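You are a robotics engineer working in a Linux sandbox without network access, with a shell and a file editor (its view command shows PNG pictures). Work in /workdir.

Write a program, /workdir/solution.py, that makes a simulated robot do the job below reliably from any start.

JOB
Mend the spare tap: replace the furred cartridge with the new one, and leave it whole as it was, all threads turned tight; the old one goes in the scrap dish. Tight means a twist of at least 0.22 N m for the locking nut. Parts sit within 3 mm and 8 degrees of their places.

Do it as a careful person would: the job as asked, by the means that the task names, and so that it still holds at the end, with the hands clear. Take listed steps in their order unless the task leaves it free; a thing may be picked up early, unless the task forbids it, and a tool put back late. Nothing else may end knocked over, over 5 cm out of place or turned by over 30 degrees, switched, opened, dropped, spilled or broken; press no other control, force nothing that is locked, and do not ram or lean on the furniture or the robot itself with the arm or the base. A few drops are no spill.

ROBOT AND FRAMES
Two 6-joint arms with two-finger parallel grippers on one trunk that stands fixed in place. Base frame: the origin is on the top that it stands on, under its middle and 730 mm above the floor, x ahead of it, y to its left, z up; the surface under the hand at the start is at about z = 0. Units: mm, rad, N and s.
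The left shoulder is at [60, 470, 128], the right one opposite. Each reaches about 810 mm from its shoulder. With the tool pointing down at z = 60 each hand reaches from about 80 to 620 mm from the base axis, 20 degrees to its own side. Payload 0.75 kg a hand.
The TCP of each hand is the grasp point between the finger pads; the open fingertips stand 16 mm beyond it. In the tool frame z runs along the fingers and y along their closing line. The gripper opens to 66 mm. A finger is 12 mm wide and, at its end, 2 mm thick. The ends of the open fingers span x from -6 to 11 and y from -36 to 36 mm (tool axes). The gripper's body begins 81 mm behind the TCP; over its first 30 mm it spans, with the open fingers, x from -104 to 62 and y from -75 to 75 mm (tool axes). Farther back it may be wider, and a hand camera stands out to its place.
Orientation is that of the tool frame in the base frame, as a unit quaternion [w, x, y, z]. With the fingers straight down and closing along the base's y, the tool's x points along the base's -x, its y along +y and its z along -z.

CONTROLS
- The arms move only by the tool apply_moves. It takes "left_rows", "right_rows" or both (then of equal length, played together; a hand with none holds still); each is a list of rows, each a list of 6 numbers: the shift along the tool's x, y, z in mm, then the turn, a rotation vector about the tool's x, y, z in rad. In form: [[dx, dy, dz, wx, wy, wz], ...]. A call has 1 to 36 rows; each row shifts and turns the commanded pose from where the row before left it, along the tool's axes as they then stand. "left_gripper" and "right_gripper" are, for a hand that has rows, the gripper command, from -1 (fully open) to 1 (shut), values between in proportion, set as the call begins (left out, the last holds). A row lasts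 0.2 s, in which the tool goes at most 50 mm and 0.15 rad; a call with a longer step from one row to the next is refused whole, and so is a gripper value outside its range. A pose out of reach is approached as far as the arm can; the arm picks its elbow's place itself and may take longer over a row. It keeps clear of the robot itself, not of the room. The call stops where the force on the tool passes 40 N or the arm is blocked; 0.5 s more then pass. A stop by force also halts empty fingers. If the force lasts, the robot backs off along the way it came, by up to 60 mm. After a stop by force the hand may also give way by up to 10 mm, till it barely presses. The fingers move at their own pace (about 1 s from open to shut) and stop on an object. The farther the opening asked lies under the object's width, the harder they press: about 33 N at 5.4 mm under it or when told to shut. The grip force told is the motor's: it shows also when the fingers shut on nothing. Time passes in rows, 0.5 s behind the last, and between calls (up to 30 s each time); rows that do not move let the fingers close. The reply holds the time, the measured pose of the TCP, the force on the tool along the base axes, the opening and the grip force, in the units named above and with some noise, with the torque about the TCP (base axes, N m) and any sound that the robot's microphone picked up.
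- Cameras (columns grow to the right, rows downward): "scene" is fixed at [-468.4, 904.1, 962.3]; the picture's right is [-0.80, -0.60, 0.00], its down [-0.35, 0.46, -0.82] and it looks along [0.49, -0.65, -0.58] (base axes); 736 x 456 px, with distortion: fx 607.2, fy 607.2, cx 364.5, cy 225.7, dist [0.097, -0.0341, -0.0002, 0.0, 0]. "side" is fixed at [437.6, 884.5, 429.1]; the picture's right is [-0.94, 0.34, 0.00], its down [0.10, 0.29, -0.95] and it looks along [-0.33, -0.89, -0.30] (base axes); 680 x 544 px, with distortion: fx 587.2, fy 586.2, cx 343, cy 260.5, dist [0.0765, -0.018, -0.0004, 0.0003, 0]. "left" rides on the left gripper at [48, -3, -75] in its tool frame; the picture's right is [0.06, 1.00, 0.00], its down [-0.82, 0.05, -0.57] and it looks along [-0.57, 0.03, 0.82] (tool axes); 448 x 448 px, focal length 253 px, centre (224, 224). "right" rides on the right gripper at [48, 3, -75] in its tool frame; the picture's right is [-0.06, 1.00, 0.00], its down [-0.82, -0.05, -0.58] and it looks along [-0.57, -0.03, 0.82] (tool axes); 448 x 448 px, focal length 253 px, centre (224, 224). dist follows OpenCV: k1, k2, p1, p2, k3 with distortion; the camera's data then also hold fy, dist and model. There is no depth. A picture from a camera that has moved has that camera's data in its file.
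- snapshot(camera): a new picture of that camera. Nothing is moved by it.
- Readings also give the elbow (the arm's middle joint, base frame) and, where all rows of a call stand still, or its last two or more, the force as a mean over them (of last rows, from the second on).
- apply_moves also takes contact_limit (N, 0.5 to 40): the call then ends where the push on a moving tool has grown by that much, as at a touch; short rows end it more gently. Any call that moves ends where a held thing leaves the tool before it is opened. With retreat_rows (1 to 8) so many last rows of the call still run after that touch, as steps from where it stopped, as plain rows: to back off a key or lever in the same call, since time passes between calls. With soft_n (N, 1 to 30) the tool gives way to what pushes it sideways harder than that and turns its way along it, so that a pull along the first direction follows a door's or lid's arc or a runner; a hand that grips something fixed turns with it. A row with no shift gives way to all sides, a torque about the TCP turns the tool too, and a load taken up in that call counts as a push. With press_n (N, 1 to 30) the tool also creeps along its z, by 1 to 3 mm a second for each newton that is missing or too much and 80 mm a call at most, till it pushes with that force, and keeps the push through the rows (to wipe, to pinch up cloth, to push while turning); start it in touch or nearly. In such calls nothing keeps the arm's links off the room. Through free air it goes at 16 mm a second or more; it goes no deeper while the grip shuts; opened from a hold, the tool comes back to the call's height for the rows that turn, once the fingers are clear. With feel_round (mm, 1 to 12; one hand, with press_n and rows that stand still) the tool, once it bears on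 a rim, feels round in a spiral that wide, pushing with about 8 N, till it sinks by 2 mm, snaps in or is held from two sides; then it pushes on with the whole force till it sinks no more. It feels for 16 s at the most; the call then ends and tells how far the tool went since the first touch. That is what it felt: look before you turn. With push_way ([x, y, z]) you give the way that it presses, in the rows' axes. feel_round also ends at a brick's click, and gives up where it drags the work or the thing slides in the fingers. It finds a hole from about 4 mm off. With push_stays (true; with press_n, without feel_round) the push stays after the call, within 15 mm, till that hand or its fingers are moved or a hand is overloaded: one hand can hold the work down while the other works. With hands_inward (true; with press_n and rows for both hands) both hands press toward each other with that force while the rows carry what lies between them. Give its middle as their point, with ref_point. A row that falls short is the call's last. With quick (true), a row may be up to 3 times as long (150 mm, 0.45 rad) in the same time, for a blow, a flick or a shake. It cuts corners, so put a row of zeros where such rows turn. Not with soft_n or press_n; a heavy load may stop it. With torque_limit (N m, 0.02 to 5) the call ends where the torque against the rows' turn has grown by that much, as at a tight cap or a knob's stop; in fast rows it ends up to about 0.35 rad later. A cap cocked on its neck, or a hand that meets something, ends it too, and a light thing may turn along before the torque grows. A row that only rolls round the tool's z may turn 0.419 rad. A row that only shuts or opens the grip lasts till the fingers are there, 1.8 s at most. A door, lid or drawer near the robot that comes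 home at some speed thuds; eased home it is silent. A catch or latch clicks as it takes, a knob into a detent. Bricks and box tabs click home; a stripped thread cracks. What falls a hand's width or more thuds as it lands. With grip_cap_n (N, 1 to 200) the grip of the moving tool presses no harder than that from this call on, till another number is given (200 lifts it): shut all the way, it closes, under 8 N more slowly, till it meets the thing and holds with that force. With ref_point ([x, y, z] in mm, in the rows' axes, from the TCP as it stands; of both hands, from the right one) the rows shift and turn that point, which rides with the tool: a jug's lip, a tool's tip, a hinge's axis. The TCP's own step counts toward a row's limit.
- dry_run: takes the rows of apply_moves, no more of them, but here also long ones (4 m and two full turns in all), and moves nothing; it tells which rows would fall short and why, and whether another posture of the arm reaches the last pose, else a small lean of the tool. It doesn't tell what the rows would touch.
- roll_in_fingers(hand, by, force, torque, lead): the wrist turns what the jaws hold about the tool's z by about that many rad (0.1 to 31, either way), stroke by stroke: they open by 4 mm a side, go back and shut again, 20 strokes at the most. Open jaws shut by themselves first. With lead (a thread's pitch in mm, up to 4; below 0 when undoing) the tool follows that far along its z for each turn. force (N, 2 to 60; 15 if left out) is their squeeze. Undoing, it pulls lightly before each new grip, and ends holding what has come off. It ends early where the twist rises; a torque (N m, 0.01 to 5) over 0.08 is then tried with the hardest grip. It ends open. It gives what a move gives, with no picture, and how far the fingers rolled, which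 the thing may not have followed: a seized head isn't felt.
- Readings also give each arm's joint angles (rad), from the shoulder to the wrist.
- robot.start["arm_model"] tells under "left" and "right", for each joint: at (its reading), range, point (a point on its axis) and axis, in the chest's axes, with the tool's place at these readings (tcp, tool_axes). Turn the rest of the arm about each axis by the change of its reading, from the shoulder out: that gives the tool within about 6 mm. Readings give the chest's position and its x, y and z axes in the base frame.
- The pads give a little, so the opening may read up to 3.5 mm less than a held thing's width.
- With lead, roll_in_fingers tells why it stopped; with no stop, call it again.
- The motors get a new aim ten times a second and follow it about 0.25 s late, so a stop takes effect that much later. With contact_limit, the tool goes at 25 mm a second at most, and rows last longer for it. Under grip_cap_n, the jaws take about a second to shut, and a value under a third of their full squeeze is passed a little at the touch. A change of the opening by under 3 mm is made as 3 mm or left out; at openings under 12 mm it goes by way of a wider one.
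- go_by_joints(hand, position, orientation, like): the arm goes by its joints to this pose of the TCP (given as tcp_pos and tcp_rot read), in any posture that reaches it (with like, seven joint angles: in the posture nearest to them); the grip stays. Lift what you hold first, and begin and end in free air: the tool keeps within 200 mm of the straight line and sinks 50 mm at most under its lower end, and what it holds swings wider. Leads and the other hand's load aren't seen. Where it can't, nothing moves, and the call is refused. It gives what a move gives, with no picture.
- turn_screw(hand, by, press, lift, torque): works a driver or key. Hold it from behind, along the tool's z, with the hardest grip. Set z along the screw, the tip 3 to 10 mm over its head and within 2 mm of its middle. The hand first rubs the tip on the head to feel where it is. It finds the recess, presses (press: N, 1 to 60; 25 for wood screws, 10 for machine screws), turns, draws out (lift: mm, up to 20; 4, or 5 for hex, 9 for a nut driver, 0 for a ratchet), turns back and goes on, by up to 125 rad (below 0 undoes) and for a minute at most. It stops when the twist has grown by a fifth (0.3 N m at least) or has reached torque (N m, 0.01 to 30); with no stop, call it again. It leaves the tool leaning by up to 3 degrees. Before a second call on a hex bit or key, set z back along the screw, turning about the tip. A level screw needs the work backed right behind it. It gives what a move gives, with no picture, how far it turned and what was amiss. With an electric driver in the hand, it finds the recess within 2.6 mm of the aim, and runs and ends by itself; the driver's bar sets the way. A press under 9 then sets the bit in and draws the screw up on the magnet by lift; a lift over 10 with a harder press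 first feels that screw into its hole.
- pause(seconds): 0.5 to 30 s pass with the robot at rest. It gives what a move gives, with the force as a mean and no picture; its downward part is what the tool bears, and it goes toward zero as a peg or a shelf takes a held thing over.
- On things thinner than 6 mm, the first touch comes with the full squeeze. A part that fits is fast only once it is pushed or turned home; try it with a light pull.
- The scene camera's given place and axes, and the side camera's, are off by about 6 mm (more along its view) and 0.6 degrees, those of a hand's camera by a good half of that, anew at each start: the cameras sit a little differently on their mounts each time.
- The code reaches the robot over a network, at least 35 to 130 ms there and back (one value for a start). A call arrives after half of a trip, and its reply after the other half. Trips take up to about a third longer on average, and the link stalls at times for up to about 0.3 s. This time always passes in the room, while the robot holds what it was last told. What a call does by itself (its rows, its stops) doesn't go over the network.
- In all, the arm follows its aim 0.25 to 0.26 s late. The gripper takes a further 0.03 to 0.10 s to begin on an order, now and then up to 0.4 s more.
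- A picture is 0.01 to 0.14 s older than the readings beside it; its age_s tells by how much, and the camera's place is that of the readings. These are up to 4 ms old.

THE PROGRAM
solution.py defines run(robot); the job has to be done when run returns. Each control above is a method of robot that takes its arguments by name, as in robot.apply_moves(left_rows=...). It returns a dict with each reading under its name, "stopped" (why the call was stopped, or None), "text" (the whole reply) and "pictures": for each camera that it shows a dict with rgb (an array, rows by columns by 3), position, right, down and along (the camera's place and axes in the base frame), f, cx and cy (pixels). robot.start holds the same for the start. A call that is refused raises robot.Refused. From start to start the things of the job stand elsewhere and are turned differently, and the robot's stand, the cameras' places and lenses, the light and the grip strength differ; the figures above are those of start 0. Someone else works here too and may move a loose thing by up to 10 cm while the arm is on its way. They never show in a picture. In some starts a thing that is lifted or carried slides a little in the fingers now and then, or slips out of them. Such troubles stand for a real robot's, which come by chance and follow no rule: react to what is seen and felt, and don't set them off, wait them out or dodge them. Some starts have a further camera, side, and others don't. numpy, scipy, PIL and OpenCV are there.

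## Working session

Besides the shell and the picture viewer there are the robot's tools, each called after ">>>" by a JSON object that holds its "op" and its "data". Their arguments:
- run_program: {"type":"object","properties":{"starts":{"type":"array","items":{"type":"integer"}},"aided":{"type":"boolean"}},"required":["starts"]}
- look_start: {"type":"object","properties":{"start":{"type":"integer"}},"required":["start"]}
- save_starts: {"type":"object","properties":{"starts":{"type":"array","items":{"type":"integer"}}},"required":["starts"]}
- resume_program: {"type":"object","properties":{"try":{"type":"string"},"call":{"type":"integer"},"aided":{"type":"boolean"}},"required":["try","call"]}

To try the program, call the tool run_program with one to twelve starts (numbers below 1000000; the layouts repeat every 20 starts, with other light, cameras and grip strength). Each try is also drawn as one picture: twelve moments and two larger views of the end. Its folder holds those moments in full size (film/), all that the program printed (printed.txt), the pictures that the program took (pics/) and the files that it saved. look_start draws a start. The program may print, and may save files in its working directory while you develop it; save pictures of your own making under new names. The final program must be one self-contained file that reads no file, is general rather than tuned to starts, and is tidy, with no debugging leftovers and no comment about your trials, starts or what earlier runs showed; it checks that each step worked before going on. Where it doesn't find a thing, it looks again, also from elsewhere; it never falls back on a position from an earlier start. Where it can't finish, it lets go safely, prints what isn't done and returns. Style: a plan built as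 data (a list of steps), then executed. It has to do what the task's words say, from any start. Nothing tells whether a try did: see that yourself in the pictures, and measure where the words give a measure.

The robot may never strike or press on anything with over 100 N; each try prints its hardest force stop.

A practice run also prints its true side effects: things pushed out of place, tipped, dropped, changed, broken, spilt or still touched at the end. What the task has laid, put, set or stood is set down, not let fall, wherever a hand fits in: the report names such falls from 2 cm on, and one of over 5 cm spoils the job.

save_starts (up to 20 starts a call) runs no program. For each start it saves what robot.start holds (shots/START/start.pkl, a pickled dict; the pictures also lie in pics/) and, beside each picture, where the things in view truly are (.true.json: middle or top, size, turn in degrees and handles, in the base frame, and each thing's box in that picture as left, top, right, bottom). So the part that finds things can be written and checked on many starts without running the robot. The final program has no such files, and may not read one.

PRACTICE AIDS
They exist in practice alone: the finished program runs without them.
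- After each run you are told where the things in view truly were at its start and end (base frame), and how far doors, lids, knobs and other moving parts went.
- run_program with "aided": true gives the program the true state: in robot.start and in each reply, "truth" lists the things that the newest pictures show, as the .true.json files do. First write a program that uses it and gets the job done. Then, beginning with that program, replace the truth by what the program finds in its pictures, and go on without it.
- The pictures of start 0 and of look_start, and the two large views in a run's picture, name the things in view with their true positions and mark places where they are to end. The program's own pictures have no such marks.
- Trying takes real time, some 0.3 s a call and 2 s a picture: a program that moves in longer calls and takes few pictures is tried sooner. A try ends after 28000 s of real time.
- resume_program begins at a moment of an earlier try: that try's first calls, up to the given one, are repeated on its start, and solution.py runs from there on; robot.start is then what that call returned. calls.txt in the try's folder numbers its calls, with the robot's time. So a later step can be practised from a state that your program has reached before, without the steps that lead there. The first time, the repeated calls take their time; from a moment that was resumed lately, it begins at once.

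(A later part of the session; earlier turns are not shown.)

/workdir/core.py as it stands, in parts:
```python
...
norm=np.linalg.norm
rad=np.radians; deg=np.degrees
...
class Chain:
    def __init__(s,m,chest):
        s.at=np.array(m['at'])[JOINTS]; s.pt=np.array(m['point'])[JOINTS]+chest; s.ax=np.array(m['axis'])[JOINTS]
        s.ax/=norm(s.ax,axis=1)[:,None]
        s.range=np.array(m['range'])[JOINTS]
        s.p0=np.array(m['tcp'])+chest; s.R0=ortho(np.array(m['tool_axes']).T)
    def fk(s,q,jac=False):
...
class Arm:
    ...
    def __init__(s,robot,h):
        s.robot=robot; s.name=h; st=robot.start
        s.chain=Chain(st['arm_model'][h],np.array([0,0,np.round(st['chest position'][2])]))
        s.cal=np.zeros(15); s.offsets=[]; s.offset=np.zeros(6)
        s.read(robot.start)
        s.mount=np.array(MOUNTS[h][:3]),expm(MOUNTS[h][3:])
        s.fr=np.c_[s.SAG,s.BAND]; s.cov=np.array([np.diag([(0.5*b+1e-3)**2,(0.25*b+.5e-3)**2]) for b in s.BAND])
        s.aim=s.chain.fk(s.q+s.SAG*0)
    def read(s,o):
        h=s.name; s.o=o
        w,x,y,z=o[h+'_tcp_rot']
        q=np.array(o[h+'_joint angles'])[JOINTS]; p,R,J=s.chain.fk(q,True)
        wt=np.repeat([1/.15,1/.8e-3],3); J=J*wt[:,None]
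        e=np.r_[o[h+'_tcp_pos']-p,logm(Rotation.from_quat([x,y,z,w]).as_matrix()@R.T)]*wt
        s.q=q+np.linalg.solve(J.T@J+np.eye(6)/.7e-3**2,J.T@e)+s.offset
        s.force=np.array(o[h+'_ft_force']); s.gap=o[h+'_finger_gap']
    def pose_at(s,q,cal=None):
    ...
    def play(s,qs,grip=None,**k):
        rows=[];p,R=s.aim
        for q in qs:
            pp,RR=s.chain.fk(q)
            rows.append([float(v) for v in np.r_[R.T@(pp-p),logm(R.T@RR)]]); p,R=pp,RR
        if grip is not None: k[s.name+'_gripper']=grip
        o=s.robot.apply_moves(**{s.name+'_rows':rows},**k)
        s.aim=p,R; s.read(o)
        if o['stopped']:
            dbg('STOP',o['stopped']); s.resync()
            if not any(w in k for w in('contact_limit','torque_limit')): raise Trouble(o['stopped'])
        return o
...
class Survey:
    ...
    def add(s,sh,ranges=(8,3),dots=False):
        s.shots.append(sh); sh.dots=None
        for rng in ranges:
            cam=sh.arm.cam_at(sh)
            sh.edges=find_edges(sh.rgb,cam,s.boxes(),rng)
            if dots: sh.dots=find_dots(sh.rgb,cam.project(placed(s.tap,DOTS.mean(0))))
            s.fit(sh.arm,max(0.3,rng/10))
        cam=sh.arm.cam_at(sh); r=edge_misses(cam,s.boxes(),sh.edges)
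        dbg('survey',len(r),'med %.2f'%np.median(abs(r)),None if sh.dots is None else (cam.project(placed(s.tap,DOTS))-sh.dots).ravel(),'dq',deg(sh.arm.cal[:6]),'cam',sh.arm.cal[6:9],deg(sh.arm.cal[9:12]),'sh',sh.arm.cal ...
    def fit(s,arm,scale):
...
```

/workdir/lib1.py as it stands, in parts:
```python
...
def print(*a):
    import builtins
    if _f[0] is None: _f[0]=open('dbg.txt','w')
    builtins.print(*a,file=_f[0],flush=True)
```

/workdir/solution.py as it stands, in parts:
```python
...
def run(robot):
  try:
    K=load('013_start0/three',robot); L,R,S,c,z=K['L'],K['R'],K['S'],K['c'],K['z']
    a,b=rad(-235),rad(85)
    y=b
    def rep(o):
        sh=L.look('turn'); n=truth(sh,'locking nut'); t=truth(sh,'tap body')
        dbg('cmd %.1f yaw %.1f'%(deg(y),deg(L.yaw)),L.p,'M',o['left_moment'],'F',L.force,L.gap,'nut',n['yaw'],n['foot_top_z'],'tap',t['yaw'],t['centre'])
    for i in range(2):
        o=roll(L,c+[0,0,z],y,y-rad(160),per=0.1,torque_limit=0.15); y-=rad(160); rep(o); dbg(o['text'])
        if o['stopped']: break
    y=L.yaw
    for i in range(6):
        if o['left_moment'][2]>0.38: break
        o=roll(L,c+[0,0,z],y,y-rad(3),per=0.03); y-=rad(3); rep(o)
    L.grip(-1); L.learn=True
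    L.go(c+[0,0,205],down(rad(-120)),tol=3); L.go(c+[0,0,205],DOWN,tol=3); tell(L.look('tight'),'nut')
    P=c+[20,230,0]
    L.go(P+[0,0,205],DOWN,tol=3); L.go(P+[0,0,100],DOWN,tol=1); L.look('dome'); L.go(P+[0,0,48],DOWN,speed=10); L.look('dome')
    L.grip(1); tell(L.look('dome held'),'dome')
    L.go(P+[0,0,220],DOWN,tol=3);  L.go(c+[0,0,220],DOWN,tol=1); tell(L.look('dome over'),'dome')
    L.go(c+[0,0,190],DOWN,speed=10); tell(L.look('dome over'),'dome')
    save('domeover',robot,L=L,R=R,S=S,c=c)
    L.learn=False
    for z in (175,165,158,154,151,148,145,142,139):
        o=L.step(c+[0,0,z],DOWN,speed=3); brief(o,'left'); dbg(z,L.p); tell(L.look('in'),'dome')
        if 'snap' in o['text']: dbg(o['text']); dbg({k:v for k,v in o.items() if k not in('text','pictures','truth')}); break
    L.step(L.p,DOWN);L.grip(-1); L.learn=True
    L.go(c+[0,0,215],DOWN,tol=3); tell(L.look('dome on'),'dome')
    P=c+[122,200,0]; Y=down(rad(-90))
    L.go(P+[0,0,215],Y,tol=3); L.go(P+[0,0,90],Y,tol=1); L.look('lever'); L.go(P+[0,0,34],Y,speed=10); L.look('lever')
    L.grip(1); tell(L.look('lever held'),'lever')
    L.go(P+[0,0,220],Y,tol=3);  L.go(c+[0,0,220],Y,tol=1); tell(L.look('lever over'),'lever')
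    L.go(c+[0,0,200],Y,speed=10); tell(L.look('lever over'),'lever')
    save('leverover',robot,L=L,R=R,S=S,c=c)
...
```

```bash
mkdir -p /workdir/src; cd /workdir/src; cat > a_base.py <<'E'
"""Mend the spare tap: strip it, swap its cartridge and build it up again.

Lengths are in mm and angles in rad. The hands' cameras first calibrate the arms on the edges of
the board and of the tap's base plate; every part is then looked at before it is gripped or fitted.
"""
from dataclasses import dataclass

import cv2
import numpy as np
from numpy import pi, radians
from numpy.linalg import norm
from scipy.ndimage import gaussian_filter1d
from scipy.spatial.transform import Rotation

UP = np.array([0.0, 0.0, 1.0])


class Trouble(Exception):
    """An action did not come out as it should."""


class Dropped(Trouble):
    """The fingers have lost the part that they held."""


# ---------------------------------------------------------------- geometry

def expm(turn):
    return cv2.Rodrigues(np.asarray(turn, float))[0]


def logm(R):
    return Rotation.from_matrix(R).as_rotvec()


def rot_z(angle):
    return expm(angle * UP)


def down(yaw):
    """The tool pointing straight down, its camera looking along the heading `yaw`."""
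    return rot_z(yaw) @ np.diag([-1.0, 1.0, -1.0])


def wrap(angle):
    return (angle + pi) % (2 * pi) - pi


def unit(v):
    return v / np.maximum(norm(v, axis=-1, keepdims=True), 1e-9)


def heading(v):
    return np.arctan2(v[1], v[0])


def at_height(p, z):
    return np.array([p[0], p[1], z], float)


def nearest_rotation(M):
    u, _, v = np.linalg.svd(M)
    return u @ v


def placed(place, points):
    """Points of a thing that stands at place = (x, y, yaw), in the base frame."""
    return np.asarray(points, float) @ rot_z(place[2]).T + at_height(place, 0)


def robust_fit(misses, x, mean, sigma, scale, rounds=6):
    """Least squares with a Cauchy loss and a Gaussian prior; misses(x) gives residuals, weights."""
    x, eye = np.array(x, float), np.eye(len(x))
    for _ in range(rounds):
        r, weight = misses(x)
        J = np.array([(misses(x + 1e-3 * sigma * e)[0] - r) / 1e-3 for e in eye]).T
        d = np.zeros(len(x))
        for _ in range(6):
            w = weight / (scale ** 2 + (r + J @ d) ** 2)
            d = -np.linalg.solve(J.T @ (J * w[:, None]) + eye, J.T @ (w * r) + (x - mean) / sigma)
        x += d * sigma
        if np.abs(J @ d).max(initial=0) < 0.05:
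            break
    return x


E
cat > b_arm.py <<'E'
# ---------------------------------------------------------------- the arms

JOINTS = [0, 1, 3, 4, 5, 6]
CAMERA_MOUNTS = {"left": ([48.0, -2.8, -74.7], [-0.48996, -0.46196, 1.45941]),
                 "right": ([48.0, 2.8, -74.7], [-0.46880, -0.49822, 1.57424])}


class Chain:
    """Forward and inverse kinematics of one arm."""

    def __init__(self, model, chest):
        self.rest = np.array(model["at"])[JOINTS]
        self.points = np.array(model["point"])[JOINTS] + chest
        self.axes = unit(np.array(model["axis"])[JOINTS])
        self.range = np.array(model["range"])[JOINTS]
        self.tcp = np.array(model["tcp"]) + chest
        self.tool = nearest_rotation(np.array(model["tool_axes"]).T)

    def state(self, q):
        """The tool's position and orientation, and the joints' axes and points."""
        R, t, axes, points = np.eye(3), np.zeros(3), [], []
        for axis, point, turn in zip(self.axes, self.points, q - self.rest):
            axes.append(R @ axis)
            points.append(R @ point + t)
            M = expm(axes[-1] * turn)
            R, t = M @ R, M @ (t - points[-1]) + points[-1]
        return R @ self.tcp + t, R @ self.tool, np.array(axes), np.array(points)

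    def pose(self, q):
        return self.state(q)[:2]

    def linearised(self, q):
        p, R, axes, points = self.state(q)
        return p, R, np.vstack([np.cross(axes, p - points).T, axes.T])

    def joints(self, p, R, seed):
        """The joint angles near `seed` for a pose, and whether they reach it."""
        q = np.array(seed, float)
        offset = self.pose(q)[1].T @ R
        q[5] += np.arctan2(offset[1, 0], offset[0, 0]) * np.sign(self.axes[5] @ self.tool[:, 2])
        for _ in range(40):
            at, turned, J = self.linearised(q)
            miss = np.r_[p - at, 200 * logm(R @ turned.T)]
            if norm(miss) < 2e-3:
                break
            J[3:] *= 200
            d = np.linalg.solve(J.T @ J + np.eye(6), J.T @ miss)
            q += d * min(1, 0.3 / np.abs(d).max())
            q[2] = max(q[2], 0.02)
        q[5] = wrap(q[5])
        return q, norm(miss) < 0.1


@dataclass(eq=False)
class Camera:
    p: np.ndarray
    R: np.ndarray
    f: float
    centre: np.ndarray

    def project(self, points):
        d = (np.asarray(points, float) - self.p) @ self.R
        return d[..., :2] / np.maximum(d[..., 2:], 1) * self.f + self.centre

    def ray(self, pixels):
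        xy = (np.asarray(pixels, float) - self.centre) / self.f
        return np.concatenate([xy, np.ones_like(xy[..., :1])], -1) @ self.R.T

    def on_level(self, pixels, z):
        d = self.ray(pixels)
        return self.p + d * (z - self.p[2]) / d[..., 2:]


@dataclass(eq=False)
class Shot:
    """A picture of a hand's camera, with the joint angles and the opening at which it was taken."""
    arm: "Arm"
    rgb: np.ndarray
    f: float
    centre: np.ndarray
    q: np.ndarray
    gap: float

    def camera(self, errors=None):
        errors = self.arm.errors if errors is None else errors
        p, R = self.arm.pose_at(self.q, errors)
        seat, turn = self.arm.mount
        return Camera(p + R @ (seat + errors[6:9]), R @ expm(errors[9:12]) @ turn, self.f, self.centre)


class Arm:
    """One arm, steered in calibrated coordinates with its joints' sag and friction fed forward.

    errors holds six joint offsets, the camera's shift and turn on its mount, and the base's shift.
    lag holds each joint's sag and half its dead band, both learnt while the arm moves.
    """
    SAG = np.array([0, -18, -7, 0, 1, 0]) * 1e-3
    BAND = np.array([3.5, 16, 7.5, 1, 3.5, 2]) * 1e-3
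    STILL = np.array([0.6, 0.6, 0.8, 2, 1.5, 2]) * 1e-3
    OPENING = 66.0

    def __init__(self, robot, name):
        self.robot, self.name = robot, name
        chest = np.round(robot.start["chest position"][2]) * UP
        self.chain = Chain(robot.start["arm_model"][name], chest)
        self.shoulder = self.chain.points[1]
        self.mount = np.array(CAMERA_MOUNTS[name][0]), expm(CAMERA_MOUNTS[name][1])
        self.errors = np.zeros(15)
        self.bias, self.biases = np.zeros(6), []
        self.lag = np.c_[self.SAG, self.BAND]
        self.doubt = np.array([np.diag([b / 2 + 1e-3, b / 4 + 5e-4]) ** 2 for b in self.BAND])
        self.heard = ""
        self.held = None
        self.read(robot.start)
        self.aim = self.chain.pose(self.q)

    def read(self, reply):
        """Take in a reply; the joint angles are sharpened with the tool's reported pose."""
        w, x, y, z = reply[self.name + "_tcp_rot"]
        q = np.array(reply[self.name + "_joint angles"])[JOINTS]
        p, R, J = self.chain.linearised(q)
        weight = np.repeat([1 / 0.15, 1 / 8e-4], 3)
        turn = logm(Rotation.from_quat([x, y, z, w]).as_matrix() @ R.T)
        miss, J = np.r_[reply[self.name + "_tcp_pos"] - p, turn] * weight, J * weight[:, None]
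        self.q = q + self.bias + np.linalg.solve(J.T @ J + np.eye(6) / 7e-4 ** 2, J.T @ miss)
        self.force = np.array(reply[self.name + "_ft_force"])
        self.twist = reply[self.name + "_moment"][2]
        self.gap = reply[self.name + "_finger_gap"]
        self.heard += str(reply.get("heard") or "")
        self.time = reply["time"]  #D
        if reply.get("heard"): dbg("   heard", reply["heard"], reply["time"])  #D

    def pose_at(self, q, errors=None):
        errors = self.errors if errors is None else errors
        p, R = self.chain.pose(q + errors[:6])
        return p + errors[12:], R

    @property
    def p(self):
        return self.pose_at(self.q)[0]

    @property
    def R(self):
        return self.pose_at(self.q)[1]

    def solve(self, p, R, seed=None):
        """Joint angles for a pose, or None where it is out of reach."""
        seed = self.q if seed is None else seed
        q, reached = self.chain.joints(p - self.errors[12:], R, seed + self.errors[:6])
        q -= self.errors[:6]
        low, high = self.chain.range.T
        return q if reached and (q > low + 0.04).all() and (q < high - 0.04).all() else None

    def reaches(self, p, R):
        """Whether a pose lies well within reach, with the elbow still bent."""
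        q = self.solve(p, R)
        return q is not None and q[2] > 0.35 and abs(q[5]) < self.chain.range[5, 1] - 0.1

    def send(self, rows, **options):
        reply = self.robot.apply_moves(**{self.name + "_rows": rows}, **options)
        self.read(reply)
        stopped = reply["stopped"]
        if stopped:
            dbg("STOP", stopped, self.time)  #D
            self.aim = self.chain.pose(self.q - self.bias)
            if "left the tool" in stopped:
                raise Dropped("the part slipped out of the fingers")
            if "torque_limit" not in options or "torque" not in stopped:
                raise Trouble(stopped)
        return bool(stopped)

    def play(self, aims, **options):
        """Lead the motors through a list of joint aims. True if a torque limit cut that short."""
        poses = [self.aim]
        for q in aims:
            (p0, R0), (p, R) = poses[-1], self.chain.pose(q)
            turn = logm(R0.T @ R)
            n = int(max(norm(p - p0) / 48, norm(turn) / 0.145)) + 1
            poses += [(p0 + (p - p0) * k / n, R0 @ expm(turn * k / n)) for k in range(1, n + 1)]
        rows = [np.r_[R0.T @ (p - p0), logm(R0.T @ R)].tolist() for (p0, R0), (p, R) in zip(poses, poses[1:])]
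        for first in range(0, len(rows), 36):
            self.aim = poses[min(first + 36, len(rows))]
            if self.send(rows[first:first + 36], **options):
                return True
        return False

    def path(self, start, p, R, pace, turn_pace=0.11):
        """Joint angles along the straight line from the posture `start` to a pose."""
        goal = self.solve(p, R, start)
        if goal is None:
            raise Trouble("a pose is out of reach")
        p0, R0 = self.pose_at(start)
        turn = max(norm(logm(R @ R0.T)), abs(goal[5] - start[5]))
        n = int(max(norm(p - p0) / pace, turn / turn_pace)) + 1
        shares = np.arange(1, n) / n
        if norm(p - p0) / n > 8:
            shares = np.r_[shares, 1 - 0.4 / n, 1 - 0.12 / n]
        postures = []
        for share in shares:
            seed = start + share * (goal - start)
            q = self.solve(p0 + share * (p - p0), self.pose_at(seed)[1], seed)
            postures.append(seed if q is None else q)
        return postures + [goal]

    def step(self, p, R, pace=25, learn=True):
        """One straight move, each joint leaning into its friction the way it turns."""
        start, postures = self.q, self.path(self.q, p, R, pace)
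        anchor, way, aims = start.copy(), np.zeros(6), []
        for q in postures:
            moving = np.abs(q - anchor) > self.STILL
            way[moving], anchor[moving] = np.sign(q - anchor)[moving], q[moving]
            aims.append(q + self.lag[:, 0] + way * self.lag[:, 1])
        self.play(aims + aims[-1:] * 2 + [postures[-1] + self.lag[:, 0]])
        distance = np.abs(postures[-1] - start)[1:3].sum()
        for j, doubt in enumerate(self.doubt):
            doubt += np.diag([(1.3 * distance * self.BAND[j]) ** 2 + 1e-7, 1e-8])
            if way[j] and learn:
                H = np.array([1, way[j]])
                gain = doubt @ H / (H @ doubt @ H + 1.2e-3 ** 2)
                self.lag[j] += gain * (aims[-1][j] - self.q[j] - H @ self.lag[j])
                doubt -= np.outer(gain, H @ doubt)

    def go(self, p, R, within=3.0, pace=25, tries=6):
        """Move through free air to a pose, correcting till it is met."""
        for _ in range(tries):
            self.step(p, R, pace)
            if norm(p - self.p) < within and norm(logm(R @ self.R.T)) < 0.009 * within:
                break
        dbg(self.name[0], "t", self.time, "n", _ + 1, "to", p, "e", p - self.p, np.degrees(logm(R @ self.R.T)), "F", self.force, "gap", self.gap)  #D

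    def leaning(self, q, give):
        """The aim that makes the tool bear up (or down) from a posture, as if by `give` mm."""
        lever = self.chain.linearised(q)[2][2]
        lean = np.clip(lever * np.sign(give) / 100, -1, 1) * self.lag[:, 1] * min(abs(give) / 2, 1)
        return q + self.lag[:, 0] + lean + give * lever / (lever @ lever)

    def bear(self, p, R, give):
        """Bear up or down at a pose and ease off again. Returns the height and force reached."""
        q = self.path(self.q, p, R, 50)[-1]
        self.play([self.leaning(q, give * share) for share in (0.25, 0.5, 0.75, 1, 1, 1)])
        height, force = self.p[2], self.force[2]
        dbg("bear", give, "at", self.p, "F", self.force, "gap", self.gap)  #D
        self.play([self.path(self.q, at_height(p, height), R, 50)[-1] + self.lag[:, 0]] * 2)
        return height, force

    def roll(self, p, R, rise=0.0, give=0.0, **options):
        """Turn the wrist on the spot p till the tool stands as R, with the other joints limp."""
        start = self.path(self.q, p, self.R, 50)[-1]
        start = self.path(start, p, down(heading(-self.R[:, 0])), 50)[-1]
        postures = self.path(start, p + rise * UP, R, 50, turn_pace=0.1)
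        return self.play([self.leaning(q, give) for q in postures], **options)

    def open_to(self, gap):
        self.send([[0.0] * 6] * 2, **{self.name + "_gripper": 1 - 2 * min(gap / self.OPENING, 1)})

    def shut(self):
        self.open_to(0)
        dbg("shut", self.gap, "p", self.p, "F", self.force)  #D

    def look(self, tag=""):
        """A picture. Its camera's place, which is steadier than the readings, trims their bias."""
        reply = self.robot.snapshot(camera=self.name)
        picture = reply["pictures"][self.name]
        R = nearest_rotation(np.c_[picture["right"], picture["down"], picture["along"]]) @ self.mount[1].T
        q = self.chain.joints(picture["position"] - R @ self.mount[0], R, self.q)[0]
        self.biases.append(q - self.q + self.bias)
        change = np.median(self.biases, axis=0) - self.bias
        self.bias, self.q = self.bias + change, self.q + change
        self.lag[:, 0] -= change
        centre = np.array([picture["cx"], picture["cy"]]) - 0.5
        shot = Shot(self, picture["rgb"], picture["f"], centre, q, self.gap)
        log_shot(shot, reply, tag)  #D
        return shot


E
cat > c_survey.py <<'E'
# ---------------------------------------------------------------- the board and the tap's plate

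# Boxes as (x0, x1, y0, y1, z0, z1). The tap's frame has its origin on its axis and y along its spout.
PLATE = (-60.0, 60.0, -75.0, 85.0, 15.0, 28.0)
BOARD = (-125.0, 125.0, -310.0, 310.0, 0.0, 13.5)
BOARD_TOP = 15.0
LEVER_DOTS = np.array([[-3.55, 6.0, 24.0], [3.55, 6.0, 24.0]])
LEVER_SEAT = 161.0


def sample(image, pixels):
    pixels = pixels.astype(np.float32)
    return cv2.remap(image, pixels[..., 0], pixels[..., 1], cv2.INTER_LINEAR, borderMode=cv2.BORDER_REPLICATE)


def warmth(rgb):
    """How much redder than green a colour is: wood is warm, the plate and the table are not."""
    return np.log((rgb[..., 0] + 3.0) / (rgb[..., 1] + 3.0))


def unhidden(shot):
    """Mask of the picture without the hand's own fingers."""
    p, R = shot.arm.pose_at(shot.q)
    camera, mask = shot.camera(), np.ones(shot.rgb.shape[:2], np.uint8)
    for side in (-1, 1):
        inner = shot.gap / 2 - 1
        corners = [(x, side * (inner + dy), z) for x0, x1, width, z in ((-8, 13, 5, 18), (-22, 24, 34, -50))
                   for x in (x0, x1) for dy in (0, width)]
        cv2.fillConvexPoly(mask, cv2.convexHull(camera.project(p + np.array(corners) @ R.T).astype(np.int32)), 0)
    return mask


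def visible(shot, points, mask=None):
    """Which of these points lie within the picture and clear of the fingers."""
    camera, mask = shot.camera(), unhidden(shot) if mask is None else mask
    pixels = camera.project(points)
    inside = (pixels > 3).all(-1) & (pixels < np.array(mask.shape[::-1]) - 4).all(-1)
    inside &= (points - camera.p) @ camera.R[:, 2] > 20
    column, row = np.moveaxis(np.where(inside[..., None], pixels, 0).astype(int), -1, 0)
    return inside & (mask[row, column] > 0)


def find_rectangle(shots, box, polarity):
    """Coarse place (x, y, yaw) of a box that is warmer (+1) or colder (-1) than what surrounds it."""
    cell, rim = 3.0, 12.0
    grid = np.stack(np.meshgrid(np.arange(-60, 560, cell), np.arange(-600, 600, cell), [box[5]], indexing="ij"), -1)
    grid = grid[:, :, 0]
    evidence = np.zeros(grid.shape[:2], np.float32)
    for shot in shots:
        warm = warmth(sample(shot.rgb.astype(np.float32), shot.camera().project(grid)))
        evidence += np.clip((warm - 0.1) / 0.12, -1, 1) * visible(shot, grid)
    half = np.array([box[1] - box[0], box[3] - box[2]]) / 2
    span = np.arange(-int(norm(half + rim) / cell), int(norm(half + rim) / cell) + 1) * cell
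    offsets = np.stack(np.meshgrid(span, span, indexing="ij"), -1)
    best = (-np.inf, None)
    for yaw in radians(np.arange(-90, 90, 2)):
        beyond = (np.abs(offsets @ rot_z(yaw)[:2, :2]) - half).max(-1)
        outside, inside = (beyond > 0) & (beyond < rim), (beyond <= 0) & (beyond > -2 * rim)
        kernel = polarity * (inside / inside.sum() - outside / outside.sum())
        score = cv2.filter2D(evidence, -1, kernel.astype(np.float32), borderType=cv2.BORDER_CONSTANT)
        i, j = np.unravel_index(score.argmax(), score.shape)
        if score[i, j] > best[0]:
            middle = rot_z(yaw) @ [(box[0] + box[1]) / 2, (box[2] + box[3]) / 2, 0]
            best = (score[i, j], np.r_[(grid[i, j] - middle)[:2], yaw])
    dbg("rectangle", best)  #D
    return best[1] if best[0] > 0.5 else None


def outlines(tap, board, eye):
    """Ends and outward normals of the plate's and the board's outlines, as seen from `eye`."""
    starts, ends, normals = [], [], []
    for (x0, x1, y0, y1, z0, z1), place in ((PLATE, tap), (BOARD, board)):
        corners = placed(place, [(x0, y0, 0), (x1, y0, 0), (x1, y1, 0), (x0, y1, 0)])
        outward = np.array([(0, -1, 0), (1, 0, 0), (0, 1, 0), (-1, 0, 0)]) @ rot_z(place[2]).T
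        level = np.where(np.sum((eye - corners) * outward, 1) > 0, z0, z1)[:, None] * UP
        starts.append(corners + level)
        ends.append(np.roll(corners, -1, 0) + level)
        normals.append(outward)
    return np.vstack(starts), np.vstack(ends), np.vstack(normals)


def find_edges(shot, tap, board, reach):
    """Rows of (outline's number, column, row) where wood ends, within `reach` pixels of the outlines."""
    camera, image, mask = shot.camera(), shot.rgb.astype(np.float32), unhidden(shot)
    spots = placed(board, [(x, y, BOARD_TOP) for x in range(-110, 111, 10) for y in range(-290, 291, 10)])
    spots = warmth(sample(image, camera.project(spots[visible(shot, spots, mask)])[None])) if visible(shot, spots, mask).any() else np.zeros(0)
    wood = np.median(spots[spots > 0.1]) if (spots > 0.1).any() else 0.3
    across, found = np.arange(-reach - 5, reach + 5.01, 0.5), [np.zeros((0, 3))]
    for number, (a, b, outward) in enumerate(zip(*outlines(tap, board, camera.p))):
        on_plate = number < 4
        points = a + np.arange(5, norm(b - a) - 4, 3 if on_plate else 6)[:, None] * unit(b - a)
        points = points[visible(shot, points, mask)]
        if not len(points):
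            continue
        pixels = camera.project(points)
        along = unit(camera.project(points + unit(b - a)) - pixels)
        normal = np.c_[along[:, 1], -along[:, 0]]
        to_wood = camera.project(points + (outward if on_plate else -outward)) - pixels
        normal *= np.sign(np.sum(to_wood * normal, 1))[:, None]
        lines = pixels[:, None] + across[:, None] * normal[:, None]
        profile = np.mean([sample(image, lines + k * along[:, None]) for k in (-1.5, -0.5, 0.5, 1.5)], 0)
        rise = gaussian_filter1d(profile[..., 0] - profile[..., 1], 2.0, axis=1, order=1)
        smooth = gaussian_filter1d(profile, 2.0, axis=1)
        warm = warmth(smooth) - wood
        cold = (warm < -0.17) & (warm > -0.75) & (smooth[..., 1] < 245) & (sample(mask, lines) > 0)
        valid = np.roll(np.abs(warm) < 0.16, -7, 1) & np.roll(cold, 7, 1)
        valid[:, :10] = valid[:, -10:] = False
        rows, k = np.arange(len(points)), np.where(valid, rise, 0).argmax(1)
        before, peak, after = rise[rows, k - 1], rise[rows, k], rise[rows, k + 1]
        good = valid[rows, k] & (peak > 0.6) & (peak >= before) & (peak >= after)
        shift = across[k] + 0.25 * (before - after) / np.minimum(before - 2 * peak + after, -1e-6)
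        found.append(np.c_[np.full(len(points), number), pixels + shift[:, None] * normal][good])
    return np.vstack(found)


def edge_misses(camera, tap, board, edges):
    a, b, _ = outlines(tap, board, camera.p)
    lines = np.cross(a - camera.p, b - camera.p) @ camera.R
    lines = (lines / norm(lines[:, :2], axis=1, keepdims=True))[edges[:, 0].astype(int)]
    return np.sum(lines[:, :2] * (edges[:, 1:] - camera.centre), 1) + lines[:, 2] * camera.f


def find_dots(shot, near, reach):
    """Pixels of the lever's red and blue dot within `reach` mm of the point `near`, or None."""
    camera = shot.camera()
    scale = camera.f / ((near - camera.p) @ camera.R[:, 2])
    image = cv2.GaussianBlur(shot.rgb.astype(np.float32), (0, 0), 0.7)
    size = int(8 * scale) | 1
    found = []
    for own, others in ((0, [1, 2]), (2, [0, 1])):
        tint = image[..., own] - image[..., others].max(-1)
        tint = cv2.morphologyEx(np.maximum(tint, -10), cv2.MORPH_TOPHAT, np.ones((size, size), np.uint8))
        count, labels, stats, centres = cv2.connectedComponentsWithStats((tint > 28).astype(np.uint8))
        blobs = []
        for k in range(1, count):
            area = stats[k, 4]
            if 3 < area / scale ** 2 < 45 and area > 0.5 * stats[k, 2] * stats[k, 3] \
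                    and norm(centres[k] - camera.project(near)) < reach * scale:
                inside = cv2.dilate((labels == k).astype(np.uint8), np.ones((5, 5))) > 0
                weight = np.clip(tint[inside] - 0.3 * tint[inside].max(), 0, None)
                blobs.append((tint[inside].max(), weight @ np.argwhere(inside)[:, ::-1] / weight.sum()))
        found.append(blobs)
    pairs = [(min(r, b), np.array([red, blue])) for r, red in found[0] for b, blue in found[1]
             if 5.5 < norm(np.subtract(*camera.on_level([red, blue], near[2]))) < 9]
    return max(pairs, key=lambda pair: pair[0])[1] if pairs else None


class Survey:
    """Fits the arms' errors, and the places of the tap and the board, to the edges in pictures."""
    ERROR_SIGMA = np.array([0.015, 0.01, 0.01, 0.05, 0.03, 0.03] + [3.0] * 3 + [0.006] * 3 + [3.0, 3.0, 2.0])
    FREE = np.array([30.0, 30.0, 0.1])

    def __init__(self, tap, board):
        self.tap, self.board = tap, board
        self.views = []

    def add(self, shot):
        """Refine the fit by a picture of the whole tap. Tells whether that picture fits well."""
        view = {"shot": shot, "dots": None}
        self.views.append(view)
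        for reach in (40, 20, 8, 3):
            view["edges"] = find_edges(shot, self.tap, self.board, reach)
            if reach == 3:
                view["dots"] = self.orient(shot)
            self.fit(shot.arm, max(0.3, reach / 10))
        misses = np.abs(edge_misses(shot.camera(), self.tap, self.board, view["edges"]))
        dbg("survey", len(misses), (view["edges"][:, 0] < 4).sum(), "med %.2f" % np.median(misses), None if view["dots"] is None else (shot.camera().project(placed(self.tap, LEVER_DOTS + LEVER_SEAT * UP)) - view["dots"]).ravel(), "dq", np.degrees(shot.arm.errors[:6]), shot.arm.errors[6:9], np.degrees(shot.arm.errors[9:12]), shot.arm.errors[12:], "tap", self.tap * [1, 1, 57.3], self.board * [1, 1, 57.3])  #D
        if (misses < 0.6).sum() < 30:
            self.views.pop()
            self.fit(shot.arm, 0.3)
            return False
        return True

    def orient(self, shot):
        """Find the lever's dots, which also tell at which end of the plate the spout is."""
        top = LEVER_SEAT + LEVER_DOTS[0, 2]
        dots = find_dots(shot, at_height(self.tap, top), 35)
        if dots is not None and not any(view["dots"] is not None for view in self.views):
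            red, blue = shot.camera().on_level(dots, top)
            if abs(wrap(heading(blue - red) - self.tap[2])) > pi / 2:
                self.tap = np.r_[placed(self.tap, [0, PLATE[2] + PLATE[3], 0])[:2], wrap(self.tap[2] + pi)]
                for view in self.views:
                    number = view["edges"][:, 0]
                    number[number < 4] = (number[number < 4] + 2) % 4
        return dots

    def fit(self, arm, scale):
        """The first arm's pictures place the tap and the board; the other arm is fitted to those."""
        views = [view for view in self.views if view["shot"].arm is arm]
        first = len(views) == len(self.views)

        def misses(x):
            found, weights = [np.zeros(0)], [np.zeros(0)]
            for view in views:
                camera = view["shot"].camera(x[:15])
                found.append(edge_misses(camera, x[15:18], x[18:], view["edges"]))
                weights.append(np.full(len(view["edges"]), 0.1))
                if view["dots"] is not None:
                    dots = camera.project(placed(x[15:18], LEVER_DOTS + LEVER_SEAT * UP))
                    found.append((dots - view["dots"]).ravel())
                    weights.append(np.full(4, 0.5))
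            return np.concatenate(found), np.concatenate(weights)

        places = np.r_[self.tap, self.board]
        sigma = np.r_[self.ERROR_SIGMA, np.tile(self.FREE, 2) * (1 if first else 1e-5)]
        x = robust_fit(misses, np.r_[arm.errors, places], np.r_[np.zeros(15), places], sigma, scale)
        arm.errors, self.tap, self.board = x[:15], x[15:18], x[18:]


E
cd ..; cat > dev.py <<'E'
import pickle, numpy as np, cv2
np.set_printoptions(precision=1,suppress=True,linewidth=250)
_f=[None]; LOG=[]; LAST={}
def dbg(*a):
    if _f[0] is None: _f[0]=open('dbg.txt','w')
    print(*a,file=_f[0],flush=True)
def things(T):
    if T is None: return {}
    return {t['name']:t for t in (T if isinstance(T,list) else T['things']) if 'centre' in t}
def log_shot(sh,reply,tag):
    sh.truth=things(reply.get('truth')); LAST.update(sh.truth); sh.index=len(LOG); sh.tag=tag
    a=sh.arm
    LOG.append(dict(tag=tag,hand=a.name,rgb=sh.rgb,q=sh.q,f=sh.f,c=sh.centre,gap=sh.gap,truth=sh.truth,errors=a.errors.copy(),time=reply['time'],held=getattr(a.held,'name',None),call=a.robot._n-1))
def dump(robot,**k):
    st={n:v for n,v in robot.start.items() if n!='pictures'}
    pickle.dump(dict(start=st,log=LOG,**k),open('log.pkl','wb'))
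E
cat > build.py <<'E'
import sys,glob,re
src=''.join(open(f).read() for f in sorted(glob.glob('/workdir/src/[a-y]_*.py')))
mode=sys.argv[1] if len(sys.argv)>1 else 'dev'
if mode=='final':
    out=''.join(l for l in src.splitlines(True) if not l.rstrip().endswith('#D'))
    out=re.sub(r'look\((?:"[^"]*"|tag|self, tag="")\)',lambda m:'look(self)' if 'self' in m.group(0) else 'look()',out)
    open('/workdir/solution.py','w').write(out.rstrip()+'\n')
else:
    head='import sys; sys.path.insert(0,"/workdir")\nfrom dev import *\n'
    open('/workdir/prog.py','w').write(head+src)
    tail=open(sys.argv[2]).read() if len(sys.argv)>2 else ''
    open('/workdir/solution.py','w').write('import sys; sys.path.insert(0,"/workdir")\nfrom prog import *\nimport prog\n'+tail)
E
cat > t_survey.py <<'E'
def view_pose(arm,tap,back,side,z,roll,tilt):
    out=unit(at_height(tap,0)-at_height(arm.shoulder,0)); left=np.cross(UP,out)
    R=expm(radians(tilt[0])*left+radians(tilt[1])*out)@down(heading(out)+radians(roll))
    for extra in range(0,300,15):
        p=at_height(tap,z)-(back+extra)*out+side*left
        if arm.reaches(p,R): return p,R
VIEWS=[(30,0,270,0,(0,0)),(0,0,240,0,(15,0)),(0,0,230,75,(0,0)),(0,0,230,160,(0,0)),(40,30,240,100,(-15,-15)),(0,0,230,-75,(0,0)),(0,0,230,-160,(0,0)),(40,-30,240,-100,(-15,15))]
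def rest(arm):
    s=np.sign(arm.shoulder[1]); arm.go(at_height(arm.shoulder,300)+[200,-s*60,0],down(0),within=20,pace=40)
def run(robot):
  try:
    arms=[Arm(robot,n) for n in('left','right')]
    shots=[]
    for a in arms:
        s=np.sign(a.shoulder[1]); a.go(np.array([230,s*150,300.]),down(0)@expm([0,radians(25),0]),within=20,pace=40); shots.append(a.look('overview'))
    tap=find_rectangle(shots,PLATE,-1); board=find_rectangle(shots,BOARD,1)
    arms.sort(key=lambda a:norm(a.shoulder[:2]-tap[:2]))
    S=Survey(tap,board)
    rest(arms[1])
    for a in arms:
        S.add([s for s in shots if s.arm is a][0])
        for v in VIEWS:
            p,R=view_pose(a,S.tap,*v); a.go(p,R,within=20,pace=40); S.add(a.look('survey'))
        rest(a)
  finally: dump(robot)
E
python3 build.py dev t_survey.py; python3 - <<'E'
import sys; sys.path.insert(0,'/workdir')
from prog import *
R=down(0)@expm([0,radians(25),0]); print(R@np.array([-.57,.03,.82]))
E
```

```text
[ 0.2  0.  -1. ]
```

```bash
cd /workdir; sed -i 's/np.array(\[230,s\*150,300.\]),down(0)@expm(\[0,radians(25),0\])/np.array([240,s*140,310.]),down(0)@expm([0,radians(12),0])/' t_survey.py; python3 build.py dev t_survey.py
```

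```text
(no output)
```

>>> {"op": "run_program", "data": {"starts": [1,2,7,8,10,15], "aided": true}}

```text
start 1: the program crashed; ended at 2 s after 2 calls; force stops 0; side effects: none; picture: runs/015_start1/film.png
truly, at the start (base frame, mm): new cartridge middle [318.0, -114.0, 46.0], turned 57.0 degrees; dome cover middle [245.0, 45.0, 140.0], turned -90.0 degrees; tap lever middle [245.0, 79.0, 173.0], turned -90.0 degrees; scrap dish top [189.0, -161.0, 19.0], turned -99.0 degrees; tap body middle [245.0, 71.0, 73.0], turned -90.0 degrees; scrap dish middle [189.0, -161.0, 26.0], turned -99.0 degrees; tap board middle [295.0, 55.0, 8.0], turned -90.0 degrees; spare tap leaflet middle [550.0, 276.0, 133.0], turned -85.0 degrees
truly, at the end (base frame, mm): new cartridge middle [318.0, -114.0, 46.0], turned 57.0 degrees; dome cover middle [245.0, 45.0, 140.0], turned -90.0 degrees; tap lever middle [245.0, 79.0, 173.0], turned -90.0 degrees; scrap dish top [189.0, -161.0, 19.0], turned -99.0 degrees; tap body middle [245.0, 71.0, 73.0], turned -90.0 degrees; scrap dish middle [189.0, -161.0, 26.0], turned -99.0 degrees; tap board middle [295.0, 55.0, 8.0], turned -90.0 degrees; spare tap leaflet middle [550.0, 276.0, 133.0], turned -85.0 degrees
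Traceback (most recent call last):
  File "solution.py", line 18, in run
    s=np.sign(a.shoulder[1]); a.go(np.array([240,s*140,310.]),down(0)@expm([0,radians(12),0]),within=20,pace=40); shots.append(a.look('overview'))
                                                                                                                               ~~~~~~^^^^^^^^^^^^
  File "/workdir/prog.py", line 360, in look
    log_shot(shot, reply, tag)  #D
    ~~~~~~~~^^^^^^^^^^^^^^^^^^
  File "/workdir/dev.py", line 13, in log_shot
    LOG.append(dict(tag=tag,hand=a.name,rgb=sh.rgb,q=sh.q,f=sh.f,c=sh.centre,gap=sh.gap,truth=sh.truth,errors=a.errors.copy(),time=reply['time'],held=getattr(a.held,'name',None),call=a.robot._n-1))
                                                                                                                                   ~~~~~^^^^^^^^
KeyError: 'time'

start 2: the program crashed; ended at 2 s after 2 calls; force stops 0; side effects: none; picture: runs/015_start2/film.png
truly, at the start (base frame, mm): new cartridge middle [121.0, -97.0, 46.0], turned 93.0 degrees; dome cover middle [145.0, 45.0, 140.0], turned -90.0 degrees; tap lever middle [145.0, 79.0, 173.0], turned -90.0 degrees; scrap dish top [145.0, -175.0, 19.0], turned -90.0 degrees; tap body middle [145.0, 71.0, 73.0], turned -90.0 degrees; tap board middle [195.0, 55.0, 8.0], turned -90.0 degrees; scrap dish middle [145.0, -175.0, 26.0], turned -90.0 degrees; spare tap leaflet middle [439.0, 322.0, 133.0], turned -89.0 degrees
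truly, at the end (base frame, mm): new cartridge middle [121.0, -97.0, 46.0], turned 93.0 degrees; dome cover middle [145.0, 45.0, 140.0], turned -90.0 degrees; tap lever middle [145.0, 79.0, 173.0], turned -90.0 degrees; scrap dish top [145.0, -175.0, 19.0], turned -90.0 degrees; tap body middle [145.0, 71.0, 73.0], turned -90.0 degrees; tap board middle [195.0, 55.0, 8.0], turned -90.0 degrees; scrap dish middle [145.0, -175.0, 26.0], turned -90.0 degrees; spare tap leaflet middle [439.0, 322.0, 133.0], turned -89.0 degrees
Traceback (most recent call last):
  File "solution.py", line 18, in run
    s=np.sign(a.shoulder[1]); a.go(np.array([240,s*140,310.]),down(0)@expm([0,radians(12),0]),within=20,pace=40); shots.append(a.look('overview'))
                                                                                                                               ~~~~~~^^^^^^^^^^^^
  File "/workdir/prog.py", line 360, in look
    log_shot(shot, reply, tag)  #D
    ~~~~~~~~^^^^^^^^^^^^^^^^^^
  File "/workdir/dev.py", line 13, in log_shot
    LOG.append(dict(tag=tag,hand=a.name,rgb=sh.rgb,q=sh.q,f=sh.f,c=sh.centre,gap=sh.gap,truth=sh.truth,errors=a.errors.copy(),time=reply['time'],held=getattr(a.held,'name',None),call=a.robot._n-1))
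                                                                                                                                   ~~~~~^^^^^^^^
KeyError: 'time'

start 7: the program crashed; ended at 2 s after 2 calls; force stops 0; side effects: none; picture: runs/015_start7/film.png
truly, at the start (base frame, mm): new cartridge middle [139.0, -74.0, 46.0], turned 160.0 degrees; dome cover middle [195.0, 45.0, 140.0], turned -90.0 degrees; tap lever middle [195.0, 79.0, 173.0], turned -90.0 degrees; scrap dish top [195.0, -175.0, 19.0], turned -90.0 degrees; tap body middle [195.0, 71.0, 73.0], turned -90.0 degrees; scrap dish middle [195.0, -175.0, 26.0], turned -90.0 degrees; tap board middle [245.0, 55.0, 8.0], turned -90.0 degrees; spare tap leaflet middle [524.0, 317.0, 133.0], turned -88.0 degrees
truly, at the end (base frame, mm): new cartridge middle [139.0, -74.0, 46.0], turned 160.0 degrees; dome cover middle [195.0, 45.0, 140.0], turned -90.0 degrees; tap lever middle [195.0, 79.0, 173.0], turned -90.0 degrees; scrap dish top [195.0, -175.0, 19.0], turned -90.0 degrees; tap body middle [195.0, 71.0, 73.0], turned -90.0 degrees; scrap dish middle [195.0, -175.0, 26.0], turned -90.0 degrees; tap board middle [245.0, 55.0, 8.0], turned -90.0 degrees; spare tap leaflet middle [524.0, 317.0, 133.0], turned -88.0 degrees
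Traceback (most recent call last):
  File "solution.py", line 18, in run
    s=np.sign(a.shoulder[1]); a.go(np.array([240,s*140,310.]),down(0)@expm([0,radians(12),0]),within=20,pace=40); shots.append(a.look('overview'))
                                                                                                                               ~~~~~~^^^^^^^^^^^^
  File "/workdir/prog.py", line 360, in look
    log_shot(shot, reply, tag)  #D
    ~~~~~~~~^^^^^^^^^^^^^^^^^^
  File "/workdir/dev.py", line 13, in log_shot
    LOG.append(dict(tag=tag,hand=a.name,rgb=sh.rgb,q=sh.q,f=sh.f,c=sh.centre,gap=sh.gap,truth=sh.truth,errors=a.errors.copy(),time=reply['time'],held=getattr(a.held,'name',None),call=a.robot._n-1))
                                                                                                                                   ~~~~~^^^^^^^^
KeyError: 'time'

start 8: the program crashed; ended at 2 s after 2 calls; force stops 0; side effects: none; picture: runs/015_start8/film.png
truly, at the start (base frame, mm): new cartridge middle [178.0, -86.0, 46.0], turned 124.0 degrees; dome cover middle [145.0, 45.0, 140.0], turned -90.0 degrees; tap lever middle [145.0, 79.0, 173.0], turned -90.0 degrees; scrap dish top [145.0, -175.0, 19.0], turned -90.0 degrees; tap body middle [145.0, 71.0, 73.0], turned -90.0 degrees; scrap dish middle [145.0, -175.0, 26.0], turned -90.0 degrees; tap board middle [195.0, 55.0, 8.0], turned -90.0 degrees; spare tap leaflet middle [478.0, 219.0, 133.0], turned -90.0 degrees
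truly, at the end (base frame, mm): new cartridge middle [178.0, -86.0, 46.0], turned 124.0 degrees; dome cover middle [145.0, 45.0, 140.0], turned -90.0 degrees; tap lever middle [145.0, 79.0, 173.0], turned -90.0 degrees; scrap dish top [145.0, -175.0, 19.0], turned -90.0 degrees; tap body middle [145.0, 71.0, 73.0], turned -90.0 degrees; tap board middle [195.0, 55.0, 8.0], turned -90.0 degrees; scrap dish middle [145.0, -175.0, 26.0], turned -90.0 degrees; spare tap leaflet middle [478.0, 219.0, 133.0], turned -90.0 degrees
Traceback (most recent call last):
  File "solution.py", line 18, in run
    s=np.sign(a.shoulder[1]); a.go(np.array([240,s*140,310.]),down(0)@expm([0,radians(12),0]),within=20,pace=40); shots.append(a.look('overview'))
                                                                                                                               ~~~~~~^^^^^^^^^^^^
  File "/workdir/prog.py", line 360, in look
    log_shot(shot, reply, tag)  #D
    ~~~~~~~~^^^^^^^^^^^^^^^^^^
  File "/workdir/dev.py", line 13, in log_shot
    LOG.append(dict(tag=tag,hand=a.name,rgb=sh.rgb,q=sh.q,f=sh.f,c=sh.centre,gap=sh.gap,truth=sh.truth,errors=a.errors.copy(),time=reply['time'],held=getattr(a.held,'name',None),call=a.robot._n-1))
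                                                                                                                                   ~~~~~^^^^^^^^
KeyError: 'time'

start 10: the program crashed; ended at 4 s after 2 calls; force stops 0; side effects: none; picture: runs/015_start10/film.png
truly, at the start (base frame, mm): new cartridge middle [290.0, -79.0, 46.0], turned 173.0 degrees; dome cover middle [195.0, -55.0, 140.0], turned -90.0 degrees; tap lever middle [195.0, -21.0, 173.0], turned -90.0 degrees; scrap dish top [160.0, -279.0, 19.0], turned -64.0 degrees; scrap dish middle [160.0, -279.0, 26.0], turned -64.0 degrees
truly, at the end (base frame, mm): new cartridge middle [290.0, -79.0, 46.0], turned 173.0 degrees; dome cover middle [195.0, -55.0, 140.0], turned -90.0 degrees; tap lever middle [195.0, -21.0, 173.0], turned -90.0 degrees; scrap dish top [160.0, -279.0, 19.0], turned -64.0 degrees; tap body middle [195.0, -29.0, 73.0], turned -90.0 degrees; spare tap leaflet middle [512.0, 141.0, 133.0], turned -86.0 degrees; tap board middle [245.0, -45.0, 8.0], turned -90.0 degrees; scrap dish middle [160.0, -279.0, 26.0], turned -64.0 degrees
Traceback (most recent call last):
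  File "solution.py", line 18, in run
    s=np.sign(a.shoulder[1]); a.go(np.array([240,s*140,310.]),down(0)@expm([0,radians(12),0]),within=20,pace=40); shots.append(a.look('overview'))
                                                                                                                               ~~~~~~^^^^^^^^^^^^
  File "/workdir/prog.py", line 360, in look
    log_shot(shot, reply, tag)  #D
    ~~~~~~~~^^^^^^^^^^^^^^^^^^
  File "/workdir/dev.py", line 13, in log_shot
    LOG.append(dict(tag=tag,hand=a.name,rgb=sh.rgb,q=sh.q,f=sh.f,c=sh.centre,gap=sh.gap,truth=sh.truth,errors=a.errors.copy(),time=reply['time'],held=getattr(a.held,'name',None),call=a.robot._n-1))
                                                                                                                                   ~~~~~^^^^^^^^
KeyError: 'time'

start 15: the program crashed; ended at 2 s after 2 calls; force stops 0; side effects: none; picture: runs/015_start15/film.png
truly, at the start (base frame, mm): new cartridge middle [315.0, -87.0, 46.0], turned -66.0 degrees; dome cover middle [245.0, 45.0, 140.0], turned -90.0 degrees; tap lever middle [245.0, 79.0, 173.0], turned -90.0 degrees; scrap dish top [245.0, -175.0, 19.0], turned -90.0 degrees; tap body middle [245.0, 71.0, 73.0], turned -90.0 degrees; scrap dish middle [245.0, -175.0, 26.0], turned -90.0 degrees; tap board middle [295.0, 55.0, 8.0], turned -90.0 degrees; spare tap leaflet middle [572.0, 299.0, 133.0], turned -91.0 degrees
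truly, at the end (base frame, mm): new cartridge middle [315.0, -87.0, 46.0], turned -66.0 degrees; dome cover middle [245.0, 45.0, 140.0], turned -90.0 degrees; tap lever middle [245.0, 79.0, 173.0], turned -90.0 degrees; scrap dish top [245.0, -175.0, 19.0], turned -90.0 degrees; tap body middle [245.0, 71.0, 73.0], turned -90.0 degrees; scrap dish middle [245.0, -175.0, 26.0], turned -90.0 degrees; tap board middle [295.0, 55.0, 8.0], turned -90.0 degrees; spare tap leaflet middle [572.0, 299.0, 133.0], turned -91.0 degrees
Traceback (most recent call last):
  File "solution.py", line 18, in run
    s=np.sign(a.shoulder[1]); a.go(np.array([240,s*140,310.]),down(0)@expm([0,radians(12),0]),within=20,pace=40); shots.append(a.look('overview'))
                                                                                                                               ~~~~~~^^^^^^^^^^^^
  File "/workdir/prog.py", line 360, in look
    log_shot(shot, reply, tag)  #D
    ~~~~~~~~^^^^^^^^^^^^^^^^^^
  File "/workdir/dev.py", line 13, in log_shot
    LOG.append(dict(tag=tag,hand=a.name,rgb=sh.rgb,q=sh.q,f=sh.f,c=sh.centre,gap=sh.gap,truth=sh.truth,errors=a.errors.copy(),time=reply['time'],held=getattr(a.held,'name',None),call=a.robot._n-1))
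                                                                                                                                   ~~~~~^^^^^^^^
KeyError: 'time'
```

```bash
cd /workdir; for d in runs/015*; do echo $d; grep -v '^[lr] t' $d/dbg.txt | cut -c1-230; done
```

```text
runs/015_start1
runs/015_start10
runs/015_start15
runs/015_start2
runs/015_start7
runs/015_start8
```

```bash
cd /workdir; sed -i "s/time=reply\['time'\]/time=a.time/" dev.py
python3 build.py dev t_survey.py
```

```text
(no output)
```

>>> {"op": "run_program", "data": {"starts": [15], "aided": true}}

```text
start 15: the program ran to its end; ended at 89 s after 39 calls; force stops 0; side effects: none; picture: runs/016_start15/film.png
truly, at the start (base frame, mm): new cartridge middle [315.0, -87.0, 46.0], turned -66.0 degrees; dome cover middle [245.0, 45.0, 140.0], turned -90.0 degrees; tap lever middle [245.0, 79.0, 173.0], turned -90.0 degrees; scrap dish top [245.0, -175.0, 19.0], turned -90.0 degrees; tap body middle [245.0, 71.0, 73.0], turned -90.0 degrees; scrap dish middle [245.0, -175.0, 26.0], turned -90.0 degrees; tap board middle [295.0, 55.0, 8.0], turned -90.0 degrees; spare tap leaflet middle [572.0, 299.0, 133.0], turned -91.0 degrees
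truly, at the end (base frame, mm): new cartridge middle [315.0, -87.0, 46.0], turned -66.0 degrees; dome cover middle [245.0, 45.0, 140.0], turned -90.0 degrees; tap lever middle [245.0, 79.0, 173.0], turned -90.0 degrees; scrap dish top [245.0, -175.0, 19.0], turned -90.0 degrees; scrap dish middle [245.0, -175.0, 26.0], turned -90.0 degrees; spare tap leaflet middle [572.0, 299.0, 133.0], turned -91.0 degrees; tap body middle [245.0, 71.0, 73.0], turned -90.0 degrees
```

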